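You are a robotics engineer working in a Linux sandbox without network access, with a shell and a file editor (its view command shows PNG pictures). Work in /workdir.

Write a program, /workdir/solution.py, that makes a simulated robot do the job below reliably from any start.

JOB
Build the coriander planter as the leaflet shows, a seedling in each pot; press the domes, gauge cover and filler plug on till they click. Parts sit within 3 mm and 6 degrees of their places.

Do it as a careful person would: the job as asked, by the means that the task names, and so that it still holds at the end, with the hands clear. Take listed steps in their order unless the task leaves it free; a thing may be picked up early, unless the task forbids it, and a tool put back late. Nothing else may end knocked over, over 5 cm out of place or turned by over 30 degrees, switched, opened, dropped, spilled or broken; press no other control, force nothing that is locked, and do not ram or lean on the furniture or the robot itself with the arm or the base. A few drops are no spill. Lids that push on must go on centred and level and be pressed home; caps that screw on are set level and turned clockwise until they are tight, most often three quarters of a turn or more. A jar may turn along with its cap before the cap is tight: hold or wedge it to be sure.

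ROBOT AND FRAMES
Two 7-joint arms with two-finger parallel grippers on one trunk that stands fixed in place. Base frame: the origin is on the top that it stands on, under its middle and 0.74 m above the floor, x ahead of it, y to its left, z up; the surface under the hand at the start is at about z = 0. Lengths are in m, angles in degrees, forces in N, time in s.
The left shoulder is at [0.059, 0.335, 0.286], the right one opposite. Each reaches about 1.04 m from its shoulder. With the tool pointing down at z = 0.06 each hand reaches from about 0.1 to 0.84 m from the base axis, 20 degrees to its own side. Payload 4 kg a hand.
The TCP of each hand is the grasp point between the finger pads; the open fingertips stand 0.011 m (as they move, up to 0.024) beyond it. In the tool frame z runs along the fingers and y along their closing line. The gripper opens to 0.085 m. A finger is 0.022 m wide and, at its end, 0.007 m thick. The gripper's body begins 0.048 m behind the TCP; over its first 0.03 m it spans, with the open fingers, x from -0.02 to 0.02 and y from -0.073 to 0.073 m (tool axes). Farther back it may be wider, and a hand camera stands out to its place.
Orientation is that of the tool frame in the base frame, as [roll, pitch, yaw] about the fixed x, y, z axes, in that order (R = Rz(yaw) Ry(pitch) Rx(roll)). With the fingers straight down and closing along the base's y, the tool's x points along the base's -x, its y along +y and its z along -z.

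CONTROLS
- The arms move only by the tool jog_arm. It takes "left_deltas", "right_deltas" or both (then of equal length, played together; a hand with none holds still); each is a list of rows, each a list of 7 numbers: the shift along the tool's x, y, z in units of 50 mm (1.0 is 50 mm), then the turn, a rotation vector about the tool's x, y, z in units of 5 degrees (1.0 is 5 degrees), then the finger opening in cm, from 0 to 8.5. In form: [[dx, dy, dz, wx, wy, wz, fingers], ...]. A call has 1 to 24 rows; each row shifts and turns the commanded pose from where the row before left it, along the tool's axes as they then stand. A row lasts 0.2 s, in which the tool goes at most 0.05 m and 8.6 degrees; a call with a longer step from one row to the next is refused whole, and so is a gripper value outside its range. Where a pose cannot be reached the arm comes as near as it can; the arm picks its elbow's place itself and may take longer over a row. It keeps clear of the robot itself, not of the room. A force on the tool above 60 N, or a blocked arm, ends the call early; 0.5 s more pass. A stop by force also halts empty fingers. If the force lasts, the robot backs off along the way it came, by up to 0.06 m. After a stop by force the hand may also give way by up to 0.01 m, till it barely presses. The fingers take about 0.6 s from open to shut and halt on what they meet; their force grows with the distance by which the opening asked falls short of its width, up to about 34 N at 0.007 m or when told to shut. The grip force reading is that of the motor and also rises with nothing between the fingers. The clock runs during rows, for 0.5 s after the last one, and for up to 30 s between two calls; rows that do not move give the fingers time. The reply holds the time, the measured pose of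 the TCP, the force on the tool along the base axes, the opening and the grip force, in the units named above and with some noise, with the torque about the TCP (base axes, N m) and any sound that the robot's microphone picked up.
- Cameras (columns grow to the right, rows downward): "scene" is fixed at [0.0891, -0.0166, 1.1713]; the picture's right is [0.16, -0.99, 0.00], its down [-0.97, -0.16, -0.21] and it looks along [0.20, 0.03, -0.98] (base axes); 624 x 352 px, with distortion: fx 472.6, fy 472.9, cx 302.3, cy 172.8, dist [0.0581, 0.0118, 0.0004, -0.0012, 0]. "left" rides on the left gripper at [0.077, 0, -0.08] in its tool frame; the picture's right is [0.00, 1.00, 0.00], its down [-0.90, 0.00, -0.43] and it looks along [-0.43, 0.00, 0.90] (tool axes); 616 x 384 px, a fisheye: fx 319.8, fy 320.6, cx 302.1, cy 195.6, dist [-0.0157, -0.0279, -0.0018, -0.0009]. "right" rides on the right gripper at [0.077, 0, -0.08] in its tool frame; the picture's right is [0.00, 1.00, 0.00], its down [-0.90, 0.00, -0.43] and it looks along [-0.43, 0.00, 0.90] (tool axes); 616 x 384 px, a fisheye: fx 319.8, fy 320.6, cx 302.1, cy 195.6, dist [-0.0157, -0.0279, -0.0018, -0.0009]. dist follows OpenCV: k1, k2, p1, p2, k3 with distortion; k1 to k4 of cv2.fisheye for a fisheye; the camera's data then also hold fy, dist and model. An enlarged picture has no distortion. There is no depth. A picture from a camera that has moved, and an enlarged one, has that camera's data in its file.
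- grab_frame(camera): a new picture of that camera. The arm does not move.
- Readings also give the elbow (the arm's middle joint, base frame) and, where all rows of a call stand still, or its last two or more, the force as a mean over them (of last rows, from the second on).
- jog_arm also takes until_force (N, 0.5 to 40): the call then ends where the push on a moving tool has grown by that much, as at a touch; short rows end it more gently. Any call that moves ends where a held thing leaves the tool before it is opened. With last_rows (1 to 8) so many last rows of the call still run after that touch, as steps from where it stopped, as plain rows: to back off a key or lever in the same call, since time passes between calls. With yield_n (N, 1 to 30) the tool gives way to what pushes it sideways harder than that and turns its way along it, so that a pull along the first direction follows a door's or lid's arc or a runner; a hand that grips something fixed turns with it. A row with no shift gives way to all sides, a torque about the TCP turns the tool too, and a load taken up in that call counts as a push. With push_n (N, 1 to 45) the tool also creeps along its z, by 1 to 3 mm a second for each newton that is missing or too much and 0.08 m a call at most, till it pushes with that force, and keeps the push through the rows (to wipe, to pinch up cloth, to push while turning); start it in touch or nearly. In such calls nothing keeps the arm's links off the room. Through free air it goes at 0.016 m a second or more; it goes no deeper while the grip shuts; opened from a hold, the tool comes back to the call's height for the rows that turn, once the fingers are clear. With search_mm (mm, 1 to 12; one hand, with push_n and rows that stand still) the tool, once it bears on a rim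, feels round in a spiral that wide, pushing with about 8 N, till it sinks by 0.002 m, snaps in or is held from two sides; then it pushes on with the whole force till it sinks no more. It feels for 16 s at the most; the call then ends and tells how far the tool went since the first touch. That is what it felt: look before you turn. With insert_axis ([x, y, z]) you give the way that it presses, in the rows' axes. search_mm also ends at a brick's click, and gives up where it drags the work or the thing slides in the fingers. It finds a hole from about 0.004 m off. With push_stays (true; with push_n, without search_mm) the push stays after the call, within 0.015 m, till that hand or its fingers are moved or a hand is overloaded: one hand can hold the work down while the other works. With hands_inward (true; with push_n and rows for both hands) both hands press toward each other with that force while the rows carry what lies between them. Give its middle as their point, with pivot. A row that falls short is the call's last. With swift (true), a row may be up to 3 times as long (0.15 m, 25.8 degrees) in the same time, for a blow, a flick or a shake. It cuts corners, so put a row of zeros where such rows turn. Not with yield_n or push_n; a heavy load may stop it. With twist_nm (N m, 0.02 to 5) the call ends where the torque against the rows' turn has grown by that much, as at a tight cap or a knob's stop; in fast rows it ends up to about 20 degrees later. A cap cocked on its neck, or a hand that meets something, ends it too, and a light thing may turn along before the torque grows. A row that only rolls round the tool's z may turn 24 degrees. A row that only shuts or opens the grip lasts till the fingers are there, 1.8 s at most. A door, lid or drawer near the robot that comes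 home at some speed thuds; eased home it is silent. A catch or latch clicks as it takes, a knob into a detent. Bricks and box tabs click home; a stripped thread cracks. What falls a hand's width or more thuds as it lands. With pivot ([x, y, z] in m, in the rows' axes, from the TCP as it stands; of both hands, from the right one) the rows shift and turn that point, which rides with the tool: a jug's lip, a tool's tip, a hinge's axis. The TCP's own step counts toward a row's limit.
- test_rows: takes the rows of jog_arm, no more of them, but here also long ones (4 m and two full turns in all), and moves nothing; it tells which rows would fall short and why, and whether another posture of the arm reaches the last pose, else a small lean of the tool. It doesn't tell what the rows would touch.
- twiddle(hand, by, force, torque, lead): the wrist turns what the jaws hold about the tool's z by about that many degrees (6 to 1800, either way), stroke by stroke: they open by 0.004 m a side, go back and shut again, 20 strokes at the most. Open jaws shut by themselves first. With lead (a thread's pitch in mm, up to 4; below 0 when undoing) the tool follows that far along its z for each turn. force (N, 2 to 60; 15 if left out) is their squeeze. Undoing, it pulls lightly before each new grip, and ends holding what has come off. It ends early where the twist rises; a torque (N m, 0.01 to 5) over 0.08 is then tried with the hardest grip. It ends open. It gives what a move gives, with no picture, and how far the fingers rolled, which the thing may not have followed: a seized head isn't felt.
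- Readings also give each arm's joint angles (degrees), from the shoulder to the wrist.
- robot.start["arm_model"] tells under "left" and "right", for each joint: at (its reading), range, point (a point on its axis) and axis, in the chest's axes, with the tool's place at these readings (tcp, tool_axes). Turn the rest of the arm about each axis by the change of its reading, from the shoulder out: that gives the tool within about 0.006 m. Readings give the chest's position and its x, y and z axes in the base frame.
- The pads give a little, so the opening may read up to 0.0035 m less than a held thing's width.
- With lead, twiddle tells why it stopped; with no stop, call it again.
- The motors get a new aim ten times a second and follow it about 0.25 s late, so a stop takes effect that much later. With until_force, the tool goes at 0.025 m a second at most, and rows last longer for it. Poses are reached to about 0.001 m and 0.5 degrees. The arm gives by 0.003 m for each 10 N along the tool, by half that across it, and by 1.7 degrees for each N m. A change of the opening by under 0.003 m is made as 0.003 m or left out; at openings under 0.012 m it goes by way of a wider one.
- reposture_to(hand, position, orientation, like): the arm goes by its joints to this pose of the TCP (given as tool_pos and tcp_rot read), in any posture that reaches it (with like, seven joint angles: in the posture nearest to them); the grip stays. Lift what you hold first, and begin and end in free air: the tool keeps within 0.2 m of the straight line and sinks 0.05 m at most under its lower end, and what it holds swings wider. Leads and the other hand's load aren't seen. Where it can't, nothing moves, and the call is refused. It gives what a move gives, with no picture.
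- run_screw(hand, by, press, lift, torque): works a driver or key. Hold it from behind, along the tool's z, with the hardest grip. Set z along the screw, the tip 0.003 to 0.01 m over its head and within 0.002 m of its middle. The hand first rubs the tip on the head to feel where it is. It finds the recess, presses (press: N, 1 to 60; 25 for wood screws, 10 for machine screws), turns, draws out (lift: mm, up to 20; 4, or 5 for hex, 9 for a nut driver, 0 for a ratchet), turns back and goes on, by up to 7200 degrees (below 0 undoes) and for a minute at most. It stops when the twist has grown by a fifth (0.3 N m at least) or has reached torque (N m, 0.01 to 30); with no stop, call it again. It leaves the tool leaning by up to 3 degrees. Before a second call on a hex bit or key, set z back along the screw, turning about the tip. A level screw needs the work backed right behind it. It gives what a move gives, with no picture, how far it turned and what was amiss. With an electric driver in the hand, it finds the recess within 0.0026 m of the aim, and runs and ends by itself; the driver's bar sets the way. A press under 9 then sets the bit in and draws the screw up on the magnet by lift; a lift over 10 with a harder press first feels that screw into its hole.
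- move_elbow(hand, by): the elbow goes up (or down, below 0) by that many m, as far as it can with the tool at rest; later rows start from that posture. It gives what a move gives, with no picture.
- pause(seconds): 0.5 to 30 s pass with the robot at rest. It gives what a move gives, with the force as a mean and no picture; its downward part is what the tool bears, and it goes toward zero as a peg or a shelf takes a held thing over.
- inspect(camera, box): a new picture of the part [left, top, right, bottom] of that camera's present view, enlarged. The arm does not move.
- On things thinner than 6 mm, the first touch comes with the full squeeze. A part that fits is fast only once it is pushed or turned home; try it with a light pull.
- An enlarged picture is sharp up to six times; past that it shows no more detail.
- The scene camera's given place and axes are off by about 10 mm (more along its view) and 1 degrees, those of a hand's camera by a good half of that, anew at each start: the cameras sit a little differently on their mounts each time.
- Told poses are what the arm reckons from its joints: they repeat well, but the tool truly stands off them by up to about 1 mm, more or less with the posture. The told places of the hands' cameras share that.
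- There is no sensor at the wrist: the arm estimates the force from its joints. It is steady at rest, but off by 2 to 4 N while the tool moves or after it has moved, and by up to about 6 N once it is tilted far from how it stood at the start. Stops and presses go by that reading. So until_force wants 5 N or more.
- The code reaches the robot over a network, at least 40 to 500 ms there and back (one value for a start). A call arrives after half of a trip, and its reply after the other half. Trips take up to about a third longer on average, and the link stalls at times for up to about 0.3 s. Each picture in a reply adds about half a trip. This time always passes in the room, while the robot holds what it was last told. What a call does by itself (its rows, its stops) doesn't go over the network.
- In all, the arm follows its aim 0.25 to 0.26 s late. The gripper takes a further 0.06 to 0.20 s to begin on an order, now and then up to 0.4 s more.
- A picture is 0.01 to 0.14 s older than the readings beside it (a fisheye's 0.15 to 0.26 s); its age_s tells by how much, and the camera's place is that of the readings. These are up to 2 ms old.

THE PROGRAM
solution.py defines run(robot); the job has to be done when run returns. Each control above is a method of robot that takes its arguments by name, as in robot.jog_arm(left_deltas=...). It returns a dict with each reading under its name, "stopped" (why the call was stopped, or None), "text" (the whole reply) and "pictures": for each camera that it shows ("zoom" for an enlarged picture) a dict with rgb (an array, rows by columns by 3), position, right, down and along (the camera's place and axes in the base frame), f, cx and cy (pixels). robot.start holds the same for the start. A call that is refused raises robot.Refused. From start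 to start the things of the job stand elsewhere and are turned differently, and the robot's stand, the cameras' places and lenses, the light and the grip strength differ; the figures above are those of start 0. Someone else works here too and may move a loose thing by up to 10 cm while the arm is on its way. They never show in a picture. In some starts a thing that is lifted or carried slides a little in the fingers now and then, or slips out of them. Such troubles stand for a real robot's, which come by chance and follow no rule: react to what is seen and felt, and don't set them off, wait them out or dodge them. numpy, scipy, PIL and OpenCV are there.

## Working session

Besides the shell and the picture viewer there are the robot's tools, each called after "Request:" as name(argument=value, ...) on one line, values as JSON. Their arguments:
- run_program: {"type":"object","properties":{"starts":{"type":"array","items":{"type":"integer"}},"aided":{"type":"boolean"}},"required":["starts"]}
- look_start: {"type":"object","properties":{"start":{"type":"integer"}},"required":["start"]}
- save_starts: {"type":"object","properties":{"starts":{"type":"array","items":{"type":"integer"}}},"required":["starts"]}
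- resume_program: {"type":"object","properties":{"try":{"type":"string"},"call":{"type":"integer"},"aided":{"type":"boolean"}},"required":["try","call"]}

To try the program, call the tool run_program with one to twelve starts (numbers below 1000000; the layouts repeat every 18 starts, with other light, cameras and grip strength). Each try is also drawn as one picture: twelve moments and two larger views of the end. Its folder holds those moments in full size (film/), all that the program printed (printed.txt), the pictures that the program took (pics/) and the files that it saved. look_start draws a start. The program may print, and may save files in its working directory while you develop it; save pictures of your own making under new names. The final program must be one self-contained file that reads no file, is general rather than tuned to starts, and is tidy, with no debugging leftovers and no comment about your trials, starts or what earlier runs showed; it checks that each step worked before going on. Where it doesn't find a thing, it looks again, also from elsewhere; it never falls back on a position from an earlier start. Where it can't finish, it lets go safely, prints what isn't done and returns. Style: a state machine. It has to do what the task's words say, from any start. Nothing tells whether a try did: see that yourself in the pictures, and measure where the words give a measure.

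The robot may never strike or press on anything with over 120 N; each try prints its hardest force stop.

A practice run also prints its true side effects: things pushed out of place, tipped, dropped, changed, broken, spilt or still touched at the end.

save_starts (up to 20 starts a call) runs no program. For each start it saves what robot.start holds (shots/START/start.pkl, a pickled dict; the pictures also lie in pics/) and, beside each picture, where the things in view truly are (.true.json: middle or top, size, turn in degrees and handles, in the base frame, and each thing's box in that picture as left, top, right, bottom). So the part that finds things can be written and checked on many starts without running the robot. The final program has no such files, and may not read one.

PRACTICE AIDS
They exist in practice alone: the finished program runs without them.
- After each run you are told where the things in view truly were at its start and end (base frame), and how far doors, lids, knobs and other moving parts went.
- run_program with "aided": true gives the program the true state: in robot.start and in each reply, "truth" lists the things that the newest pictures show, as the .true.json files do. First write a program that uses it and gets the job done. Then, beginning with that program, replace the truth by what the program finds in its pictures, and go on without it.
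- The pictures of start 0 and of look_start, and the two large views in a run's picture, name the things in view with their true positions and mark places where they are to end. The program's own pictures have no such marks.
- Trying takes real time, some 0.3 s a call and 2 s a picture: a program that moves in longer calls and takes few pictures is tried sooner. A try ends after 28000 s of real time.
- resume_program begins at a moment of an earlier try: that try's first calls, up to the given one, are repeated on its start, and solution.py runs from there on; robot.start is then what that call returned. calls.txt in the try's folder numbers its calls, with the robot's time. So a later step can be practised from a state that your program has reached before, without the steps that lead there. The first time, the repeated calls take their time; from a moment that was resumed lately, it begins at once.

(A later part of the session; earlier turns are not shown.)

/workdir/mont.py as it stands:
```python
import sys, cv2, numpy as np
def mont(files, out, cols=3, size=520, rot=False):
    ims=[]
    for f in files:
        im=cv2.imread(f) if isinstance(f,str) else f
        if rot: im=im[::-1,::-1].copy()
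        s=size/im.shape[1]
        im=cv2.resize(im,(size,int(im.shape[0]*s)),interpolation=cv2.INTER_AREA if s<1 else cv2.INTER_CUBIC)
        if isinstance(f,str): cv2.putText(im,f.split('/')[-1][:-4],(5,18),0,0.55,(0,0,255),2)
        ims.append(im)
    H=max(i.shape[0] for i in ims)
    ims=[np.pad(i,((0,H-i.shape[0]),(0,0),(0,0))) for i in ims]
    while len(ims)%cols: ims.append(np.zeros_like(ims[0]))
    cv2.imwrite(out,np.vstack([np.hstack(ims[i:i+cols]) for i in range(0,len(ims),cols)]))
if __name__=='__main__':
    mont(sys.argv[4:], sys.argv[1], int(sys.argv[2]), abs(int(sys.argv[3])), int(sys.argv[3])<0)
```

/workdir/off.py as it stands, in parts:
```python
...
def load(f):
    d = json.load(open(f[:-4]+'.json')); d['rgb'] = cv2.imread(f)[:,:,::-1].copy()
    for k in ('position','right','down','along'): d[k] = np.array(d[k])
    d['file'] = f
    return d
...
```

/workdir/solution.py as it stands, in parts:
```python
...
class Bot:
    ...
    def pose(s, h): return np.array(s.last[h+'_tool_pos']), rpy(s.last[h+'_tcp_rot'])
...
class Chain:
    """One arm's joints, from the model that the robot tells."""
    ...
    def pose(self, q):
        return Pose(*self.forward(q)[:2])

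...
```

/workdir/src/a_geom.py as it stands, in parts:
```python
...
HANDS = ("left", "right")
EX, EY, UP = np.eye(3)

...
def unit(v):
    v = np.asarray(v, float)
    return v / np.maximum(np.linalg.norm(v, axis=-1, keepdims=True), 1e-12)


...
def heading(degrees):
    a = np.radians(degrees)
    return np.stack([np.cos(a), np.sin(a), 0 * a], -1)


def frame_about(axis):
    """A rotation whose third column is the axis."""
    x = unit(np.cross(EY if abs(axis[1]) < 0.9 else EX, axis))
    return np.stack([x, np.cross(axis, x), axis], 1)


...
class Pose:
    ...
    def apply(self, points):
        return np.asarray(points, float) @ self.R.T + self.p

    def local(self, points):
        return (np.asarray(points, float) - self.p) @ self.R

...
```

View /workdir/tmp/m.png

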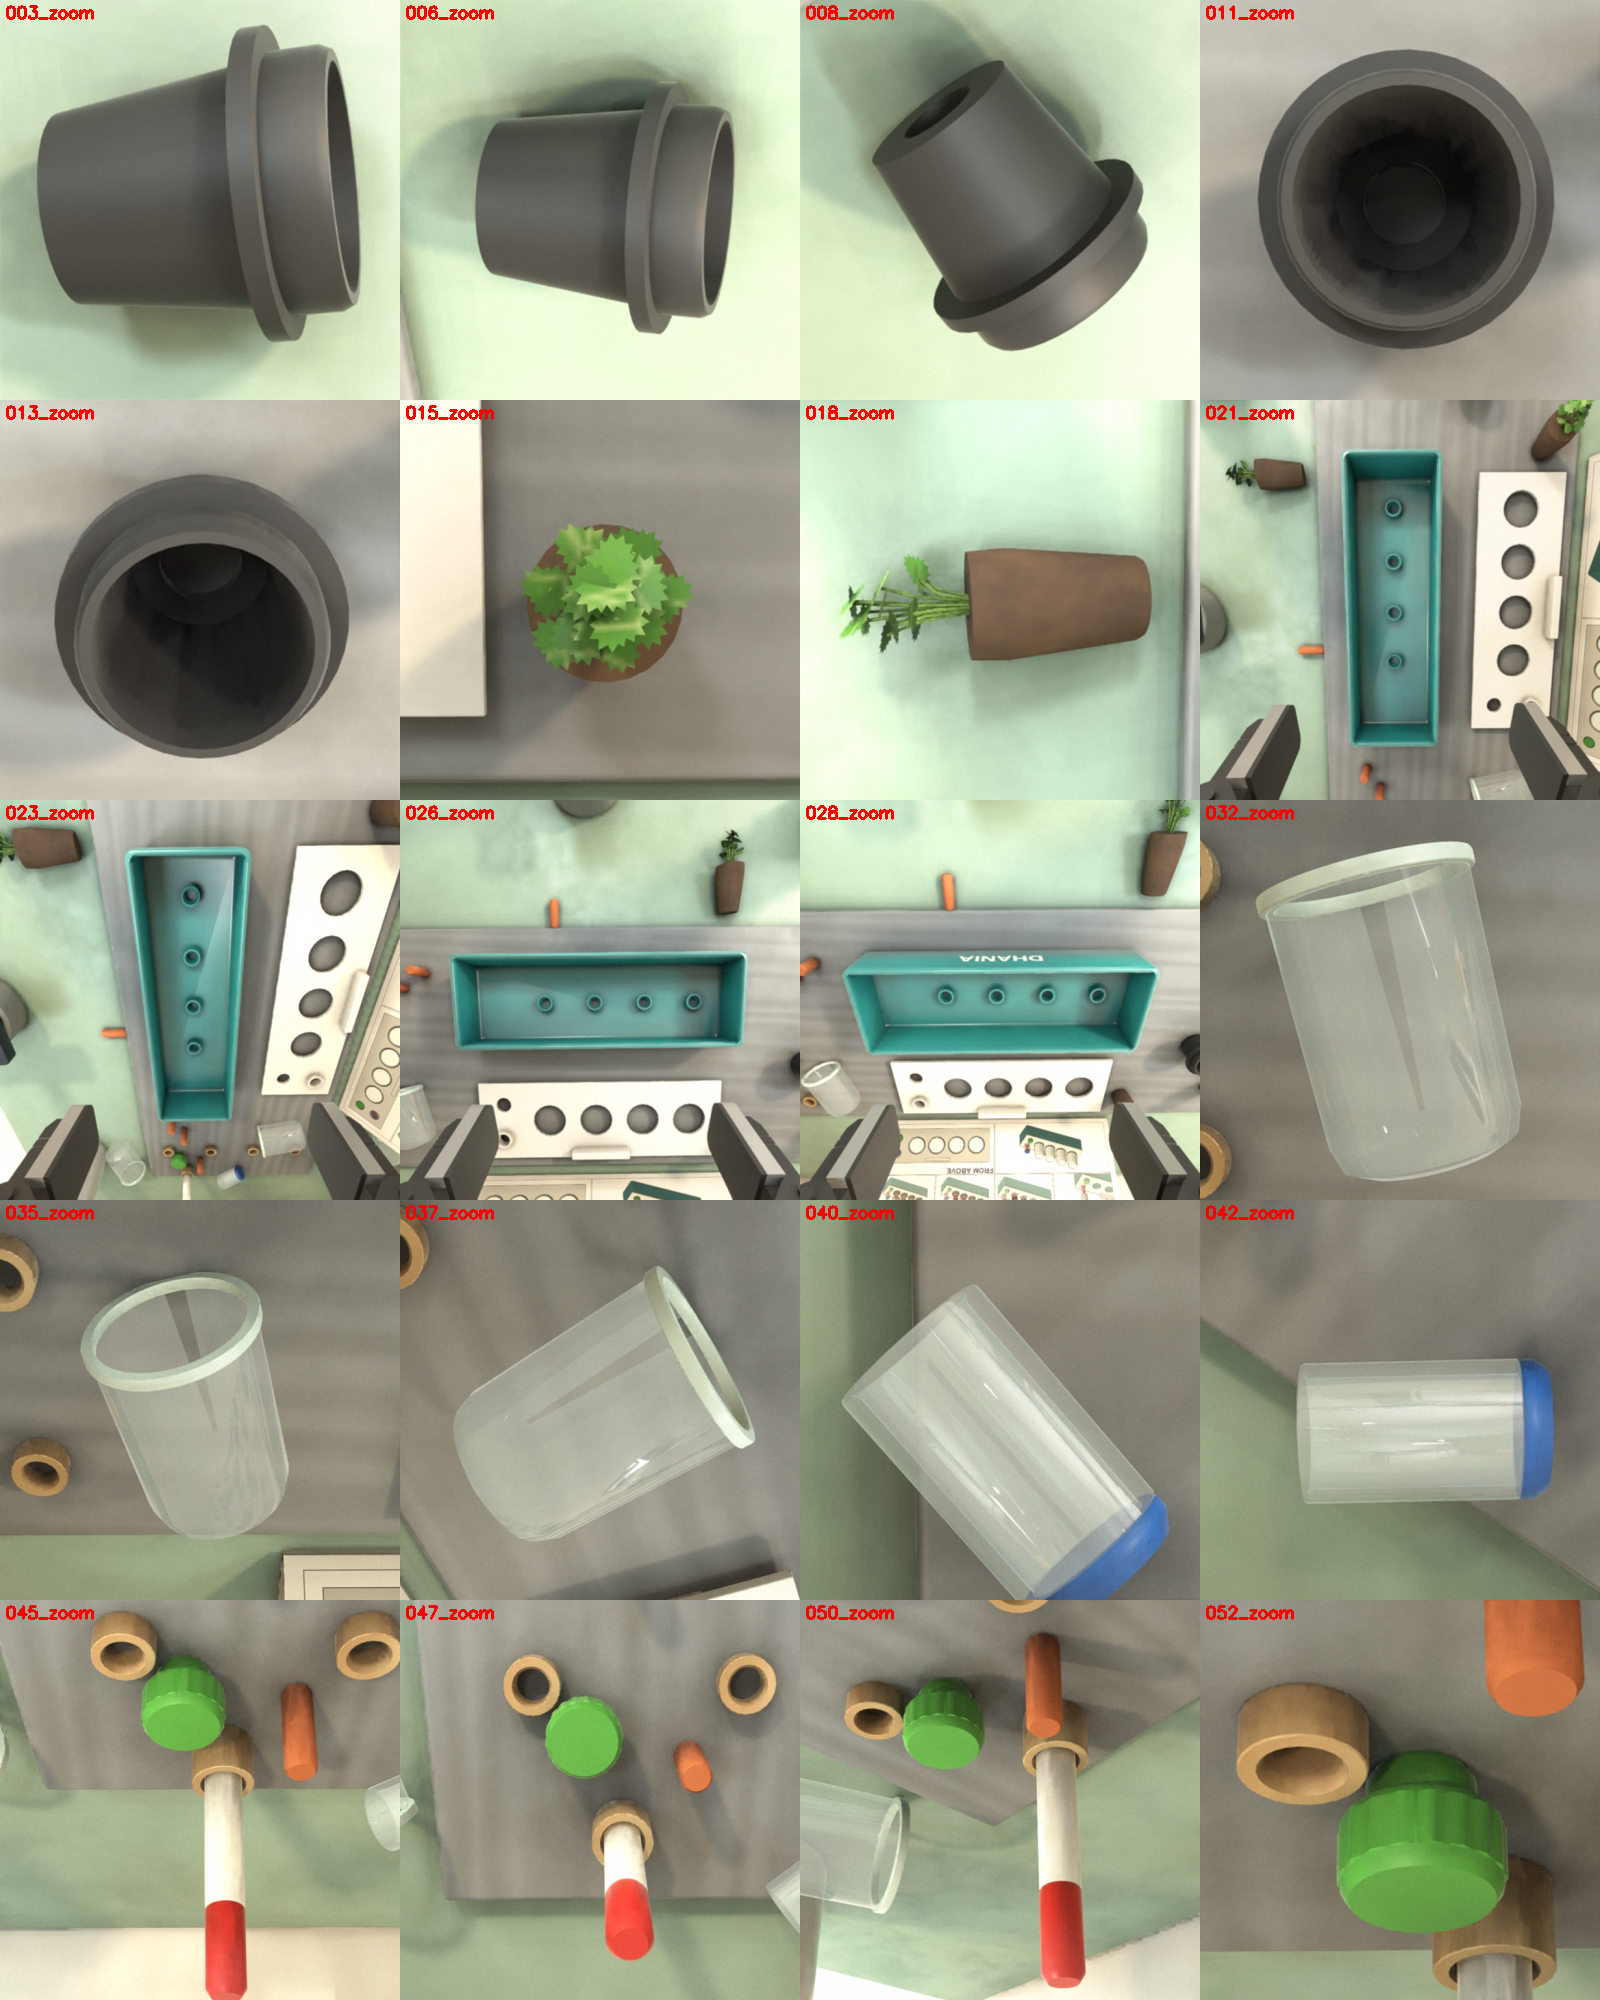

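```bash
cd /workdir && python3 - <<'E'
import json,glob,numpy as np
for s in range(18):
    t=[]
    for f in glob.glob(f'shots/{s}/pics/*.true.json'):
        d=json.load(open(f))
        L=d if isinstance(d,list) else d.get('things',d)
        for o in L:
            if not any(o['name']==p['name'] and np.allclose(o['centre'],p['centre'],atol=0.002) for p in t): t.append(o)
    t.sort(key=lambda o:o['name'])
    ab={'clay wick':'W','coriander seedling':'S','gauge float':'F','plant dome':'D','plant pot':'P','planter deck':'K'}
    print(s, ' '.join(f"{ab[v['name']]}({v['centre'][0]*100:.0f},{v['centre'][1]*100:.0f}{',L' if v['tilt']>30 else ''})" for v in t))
E
python3 mont.py tmp/m2.png 3 616 shots/{1,2,3,7,8,10}/pics/000_scene.png
```

```text
0 W(23,-24) W(33,-27) W(37,-24) W(42,-23) S(38,45) S(32,31) S(21,36) S(39,34) F(27,-37) D(21,-42,L) D(20,-30,L) P(19,26) P(31,50,L) P(48,30) P(47,49,L) K(44,5)
1 W(18,-34) W(23,-38) W(31,-33) W(37,-29) S(24,31) S(29,51,L) S(52,31) S(37,42) F(27,-37) D(22,-21,L) D(31,-24,L) P(14,22,L) P(50,40) P(17,33) P(44,30) K(42,6)
2 W(30,-29) W(25,-40) W(31,-33) W(29,-37) S(24,24) S(23,31) S(28,18) S(39,38) F(22,-42) D(23,-28,L) D(9,-47,L) P(8,23,L) P(46,45,L) P(35,22) P(47,24) K(40,-4)
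3 W(38,-18) W(17,-36) W(36,-42) W(38,-12) S(18,18) S(46,37) S(13,26,L) S(59,40,L) F(27,-37) D(45,-34,L) D(17,-2,L) P(31,49,L) P(28,30) P(39,30) P(48,28) K(46,2)
4 W(30,-44) W(20,-26) W(38,-13) W(30,-28) S(34,16) S(12,2,L) S(50,35) S(51,22) F(27,-47) D(19,-46,L) D(32,-34) P(42,30) P(15,37,L) P(33,32) P(41,18) K(46,-8)
5 W(27,-25) W(17,-4,L) W(25,-22) W(30,-34) S(13,18,L) S(46,36) S(35,38) S(48,22) F(27,-37) D(44,-25,L) D(15,-33,L) P(14,36,L) P(42,49,L) P(38,31) P(28,37) K(46,2)
6 W(17,-44) W(55,-32) W(22,-47) W(23,-28) S(14,26,L) S(45,40,L) S(26,40,L) S(39,35) F(27,-47) D(10,-14,L) D(30,-30,L) P(27,17) P(48,26) P(16,-8,L) P(49,15) K(46,-8)
7 W(26,-32) W(51,-40) W(30,-52) W(50,-26) S(35,32) S(46,32) S(40,17) S(52,24) F(27,-47) D(14,-41,L) D(32,-34) P(23,23) P(29,15) P(29,33) P(42,24) K(42,-6)
8 W(13,-23) W(32,-13) W(36,-50) W(15,-32) S(22,35) S(25,21) S(39,40,L) S(31,33) F(22,-47) D(28,-48,L) D(22,-32,L) P(15,18) P(8,-3,L) P(34,26) P(47,18) K(40,-8)
9 W(25,-18) W(22,-26) W(36,-41) W(54,-37) S(28,36) S(40,37) S(25,43) S(32,26) F(27,-37) D(20,-38,L) D(11,1,L) P(20,23) P(34,48,L) P(41,26) P(49,50,L) K(46,2)
10 W(34,-28) W(23,-39) W(50,-49) W(15,-47) S(7,25,L) S(31,32) S(39,35) S(15,18) F(22,-47) D(31,-61,L) D(1,-16,L) P(8,8,L) P(25,23) P(23,14) P(44,20) K(40,-6)
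11 W(52,-31) W(43,-40) W(18,-39) W(23,-38) S(12,24,L) S(34,41) S(27,42) S(45,40) F(27,-37) D(20,-28,L) D(66,-33,L) P(15,20,L) P(28,28) P(40,28) P(52,43) K(47,4)
12 W(40,-31) W(22,-38) W(21,-31) W(29,-34) S(47,29) S(40,45) S(40,37) S(60,33,L) F(27,-37) D(20,-25,L) D(39,-24,L) P(14,30,L) P(13,20,L) P(31,26) P(31,40) K(44,4)
13 W(54,-38) W(42,-46) W(46,-33) W(53,-43) S(11,19,L) S(55,24) S(50,36,L) S(18,30) F(27,-52) D(10,-13,L) D(32,-40,L) P(13,6,L) P(25,26) P(44,32,L) P(48,12) K(46,-14)
14 W(39,-22) W(17,-5) W(16,-16,L) W(38,-38) S(50,26) S(44,22) S(40,45) S(34,23) F(27,-37) D(16,-40,L) D(17,-24,L) P(13,39,L) P(19,26) P(52,40) P(40,36) K(46,2)
15 W(24,-29) W(32,-28) W(28,-42) W(45,-31) S(12,3,L) S(25,22) S(51,35) S(44,26) F(27,-47) D(23,-35,L) D(32,-34) P(20,15) P(21,33) P(43,17) P(30,39,L) K(46,-8)
16 W(35,-42) W(21,-34) W(35,-32) W(45,-18) S(20,13) S(50,35) S(26,50,L) S(12,42,L) F(27,-37) D(52,-53,L) D(7,-23,L) P(13,26,L) P(32,28) P(49,26) P(39,36) K(46,2)
17 W(50,-30) W(17,-31) W(33,-44,L) W(49,-40) S(17,25) S(32,43) S(42,50,L) S(23,37) F(27,-37) D(19,-25,L) D(37,-24,L) P(26,25) P(50,48,L) P(37,29) P(50,23) K(46,2)
```

View /workdir/tmp/m2.png

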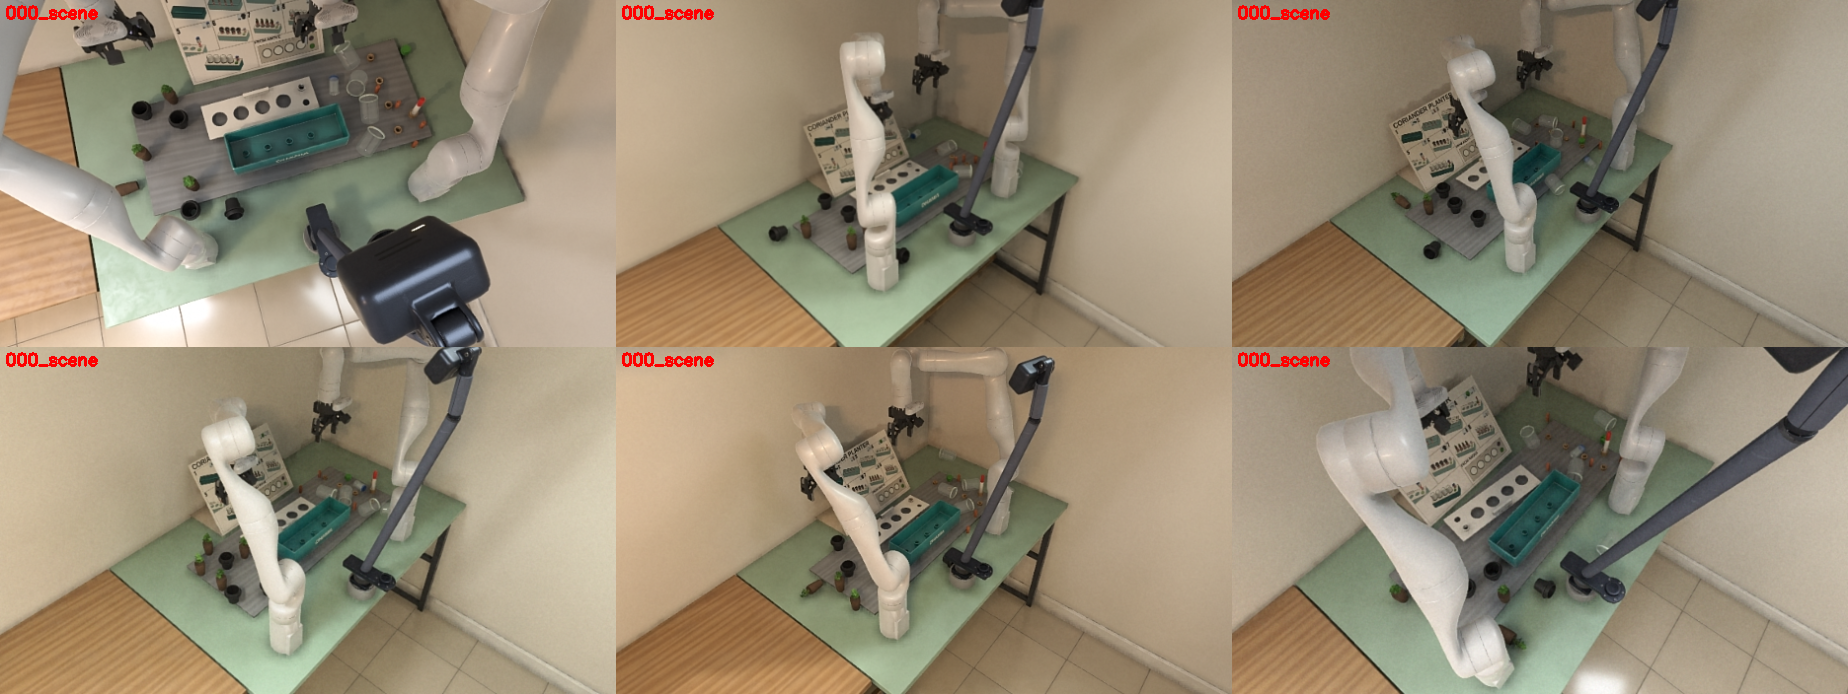

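```bash
cd /workdir && cat > src/c_shapes.py <<'E'


# ---------------------------------------------------------------- solids

@dataclass
class Solid:
    """A box (radius 0) or a cylinder about its z (no half sizes in x and y)."""
    pose: Pose
    half: np.ndarray
    radius: float = 0.0

    def moved(self, pose):
        return Solid(pose @ self.pose, self.half, self.radius)

    def grown(self, by):
        return Solid(self.pose, self.half + by * (UP if self.radius else np.ones(3)), self.radius and self.radius + by)

    def distance(self, points):
        q = np.abs(self.pose.local(points)) - self.half
        across = np.hypot(*np.maximum(q[:, :2], 0).T) + np.minimum(q[:, :2].max(1), 0) - self.radius
        return np.hypot(np.maximum(across, 0), np.maximum(q[:, 2], 0)) + np.minimum(np.maximum(across, q[:, 2]), 0)

    def hides(self, points, eye):
        """Which of the points it hides from the eye."""
        a = self.pose.local(points)
        d = self.pose.local(eye) - a + 1e-12
        bound = np.sign(d) * (self.half + self.radius * (EX + EY))
        enter, leave = ((-bound - a) / d).max(1), ((bound - a) / d).min(1)
        if self.radius:
            dd, ad, aa = ((u[:, :2] * v[:, :2]).sum(1) for u, v in ((d, d), (a, d), (a, a)))
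            root = np.sqrt(np.maximum(ad ** 2 - dd * (aa - self.radius ** 2), 0))
            enter, leave = np.maximum(enter, (-ad - root) / dd), np.minimum(leave, (-ad + root) / dd)
        return np.minimum(leave, 1) > np.maximum(enter, 0)


def box(x, y, z):
    """A box from its three spans in mm."""
    spans = np.array([x, y, z]) * MM
    return Solid(Pose(spans.mean(1), np.eye(3)), np.abs(np.diff(spans)[:, 0]) / 2)


def rod(a, b, radius):
    a, b = np.asarray(a, float), np.asarray(b, float)
    return Solid(Pose((a + b) / 2, frame_about(unit(b - a))), UP * np.linalg.norm(b - a) / 2, radius)


def peg(x, y, z, radius):
    """An upright cylinder, in mm."""
    return rod(np.array([x, y, z[0]]) * MM, np.array([x, y, z[1]]) * MM, radius * MM)


def clearance(solids, balls, limit=0.05):
    """Least room between the solids and each stack of balls (x, y, z, radius), up to the limit."""
    flat = balls.reshape(-1, 4)
    centres, radii = np.ascontiguousarray(flat[:, :3]), flat[:, 3]
    squares, room = (centres ** 2).sum(1), np.full(len(flat), limit)
    for solid in solids:
        p, reach = solid.pose.p, np.linalg.norm(solid.half) + solid.radius + limit
        near = np.flatnonzero(squares - 2 * (centres @ p) + p @ p < (reach + radii) ** 2)
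        if len(near):
            room[near] = np.minimum(room[near], solid.distance(centres[near]) - radii[near])
    return room.reshape(balls.shape[:-1]).min(-1)


def hidden(solids, points, eye):
    return np.any([np.zeros(len(points), bool)] + [solid.hides(points, eye) for solid in solids], 0)


def carried(balls, p, R):
    """Balls given in a frame, for one pose of that frame or a stack."""
    centres = balls[:, :3] @ np.swapaxes(R, -1, -2) + p[..., None, :]
    return np.concatenate([centres, np.broadcast_to(balls[:, 3:], centres.shape[:-1] + (1,))], -1)


def filled(solid, most=0.02):
    """Balls that fill a solid; flat ones are filled with balls no farther apart than the given spacing."""
    size = solid.half + solid.radius * (EX + EY)
    r = size.min()
    if solid.radius > r:
        centres = [(solid.radius - r) * heading(a) for a in range(0, 360, 30)]
    else:
        counts = np.ceil(2 * (size - r) / max(1.5 * r, most)).astype(int) + 1
        centres = np.stack(np.meshgrid(*[np.linspace(r - s, s - r, n) for s, n in zip(size, counts)]), -1).reshape(-1, 3)
    return np.c_[solid.pose.apply(centres), np.full(len(centres), r)]


# ---------------------------------------------------------------- the hand

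def fingertip(gap):
    """How far the fingertips stand beyond the TCP."""
    return np.sqrt(0.0575 ** 2 - (gap / 2 - 0.0055) ** 2) - 0.033


def finger_solids(gap):
    g, tip = gap / MM / 2, fingertip(gap) / MM
    low = (58 + g / 7, -61 - g * g / 75)
    links = [((g + 3.75, tip - 3.75), (g + 3.75, tip - 34), 3.75, 11), ((g + 8, tip - 13), (g + 8, tip - 40), 6, 11),
             ((g + 7, tip - 44), (g + 25.5, tip - 48.5), 6.5, 14), ((g + 25.5, tip - 48.5), low, 6.5, 14),
             ((13, -75), (g + 7, tip - 44), 6.5, 19.5), (low, (31, -81), 7, 14)]
    solids = []
    for side in (1, -1):
        for a, b, thick, wide in links:
            a, b = (np.array([0, side * y, z]) * MM for y, z in (a, b))
            along = unit(b - a)
            half = np.array([wide * MM, thick * MM, np.linalg.norm(b - a) / 2 + thick * MM])
            solids.append(Solid(Pose((a + b) / 2, np.stack([EX, np.cross(along, EX), along], 1)), half))
    return solids + [box((-20, 20), (-24, 24), (-78, -48))]


PALM = np.array([(0, -20, -88, 24), (0, 20, -88, 24), (-16, 0, -88, 22), (16, 0, -88, 22), (0, 0, -118, 42), (0, 0, -150, 42),
                 (0, 0, -185, 42), (-38, 0, -94, 22), (-38, 0, -110, 22), (81, 0, -98, 24), (55, 0, -115, 20),
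                 (56, -24, -151, 27), (56, 0, -151, 27), (56, 24, -151, 27)]) * MM


def hand_balls(gap):
    corners = [(x, side * (gap / 2 + y), fingertip(gap), 0) for x in (-0.011, 0.011) for y in (0, 0.0075) for side in (1, -1)]
    return np.vstack([filled(solid, 0.008 if solid.half[1] < 0.005 else 0.016) for solid in finger_solids(gap)] + [corners, PALM])
E
sed -i 's/^EX, EY, UP = np.eye(3)/EX, EY, UP = np.eye(3)\nMM = 0.001/' src/a_geom.py
cat > build.py <<'E'
import sys, glob
parts = sorted(glob.glob('/workdir/src/[a-z]_*.py'))
def source(extra=None): return ''.join(open(f).read() for f in parts + ([extra] if extra else []))
if __name__ == '__main__':
    open('/workdir/solution.py', 'w').write(source(sys.argv[1] if len(sys.argv) > 1 else None))
    open('/workdir/S.py', 'w').write(source())
E
python3 build.py && python3 -c "
from S import *
print(hand_balls(0.03).shape)
import pickle
for s in (0,5,9):
    st=pickle.load(open(f'shots/{s}/start.pkl','rb'))
    for h in HANDS:
        c=Chain(st,h); print(c.shoulder, c.upper,c.fore,c.hand, c.signs)
        P=Pose(np.array(st[h+'_tool_pos']),Rotation.from_euler('xyz',st[h+'_tcp_rot'],degrees=True).as_matrix())
        p=st['pictures'][h]; print(P.local(p['position']), (np.stack([p['right'],p['down'],p['along']])@P.R).round(4).tolist(), p['f'],p['cx'],p['cy'])
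print(np.round(c.points,4))
"; cat runs/006_start5/pics/021_zoom.json; cat runs/006_start5/calls.txt | head -30
```

```text
(142, 4)
[0.059768 0.330024 0.2858  ] 0.4208348276819501 0.3143923694537665 0.30950000714331893 [-1.  1.  1.  1.  1.  1.  1.]
[ 7.65611296e-02  3.59280216e-19 -7.96337456e-02] [[-0.0005, 1.0, 0.0], [-0.9031, -0.0005, -0.4295], [-0.4295, -0.0002, 0.9031]] 319.8 302.1 195.6
[ 0.060032 -0.329976  0.2858  ] 0.42080001079532486 0.31429495957088804 0.3095012899142655 [ 1.  1. -1.  1. -1.  1. -1.]
[ 0.07746095 -0.00026084 -0.07973589] [[0.0001, 1.0, 0.0003], [-0.9027, 0.0003, -0.4304], [-0.4304, -0.0003, 0.9027]] 319.8 302.1 195.6
[0.0602 0.3302 0.2859] 0.4207636718599789 0.31443899776929773 0.30950000559274815 [-1.  1.  1.  1.  1.  1.  1.]
[ 0.077  -0.0004 -0.0795] [[0.0015, 1.0, -0.0013], [-0.9028, 0.0008, -0.4302], [-0.4302, 0.0018, 0.9028]] 319.8 302.1 195.6
[ 0.0602 -0.3298  0.2859] 0.4207322716690763 0.31441298813414553 0.3095001792725087 [ 1.  1. -1.  1. -1.  1. -1.]
[ 0.0772606   0.0008     -0.07993497] [[0.0017, 1.0, -0.0007], [-0.9033, 0.0012, -0.4292], [-0.4292, 0.0015, 0.9033]] 319.8 302.1 195.6
[0.059868 0.330024 0.2857  ] 0.4207874099593972 0.31430608586944175 0.3095003783318977 [-1.  1.  1.  1.  1.  1.  1.]
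[ 0.0771      0.00026142 -0.07940058] [[0.0003, 1.0, -0.0004], [-0.9029, 0.0, -0.4299], [-0.4299, 0.0005, 0.9029]] 319.8 302.1 195.6
[ 0.060132 -0.329976  0.2857  ] 0.4207750477273878 0.3143367188599264 0.30949999531745176 [ 1.  1. -1.  1. -1.  1. -1.]
[ 0.07619971  0.00023299 -0.0796    ] [[-0.0012, 1.0, 0.0006], [-0.9024, -0.0009, -0.431], [-0.431, -0.0011, 0.9024]] 319.8 302.1 195.6
[[ 0.0601 -0.33    0.1574]
 [ 0.0601 -0.3354  0.2857]
 [ 0.0601 -0.3417  0.4961]
 [ 0.0601 -0.3354  0.7065]
 [ 0.0601 -0.329   0.915 ]
 [ 0.0601 -0.3288  1.0208]
 [ 0.06   -0.3287  1.1883]]
{"position": [0.2999, 0.018, 0.4295], "right": [1.0, 0.0053, -0.001], "down": [0.0054, -0.9885, 0.1506], "along": [-0.0002, -0.1506, -0.9886], "f": 464.9, "cx": 310.5, "cy": 389.6, "age_s": 0.236}1 1.5 s jog_arm
2 4.5 s reposture_to
3 4.6 s inspect
4 6.6 s jog_arm
5 6.7 s inspect
6 9.2 s jog_arm
7 9.3 s inspect
8 11.9 s jog_arm
9 12.0 s inspect
10 13.5 s jog_arm
11 13.6 s inspect
12 15.5 s jog_arm
13 15.7 s inspect
14 18.9 s jog_arm
15 19.1 s inspect
16 29.3 s reposture_to
17 29.4 s inspect
18 33.0 s reposture_to
19 33.1 s inspect
20 39.3 s reposture_to
21 39.4 s inspect
22 44.2 s reposture_to
23 44.3 s inspect
24 48.8 s reposture_to
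25 50.8 s jog_arm
26 50.8 s inspect
27 54.8 s reposture_to
28 54.9 s inspect
29 57.6 s jog_arm
30 57.7 s inspect
```

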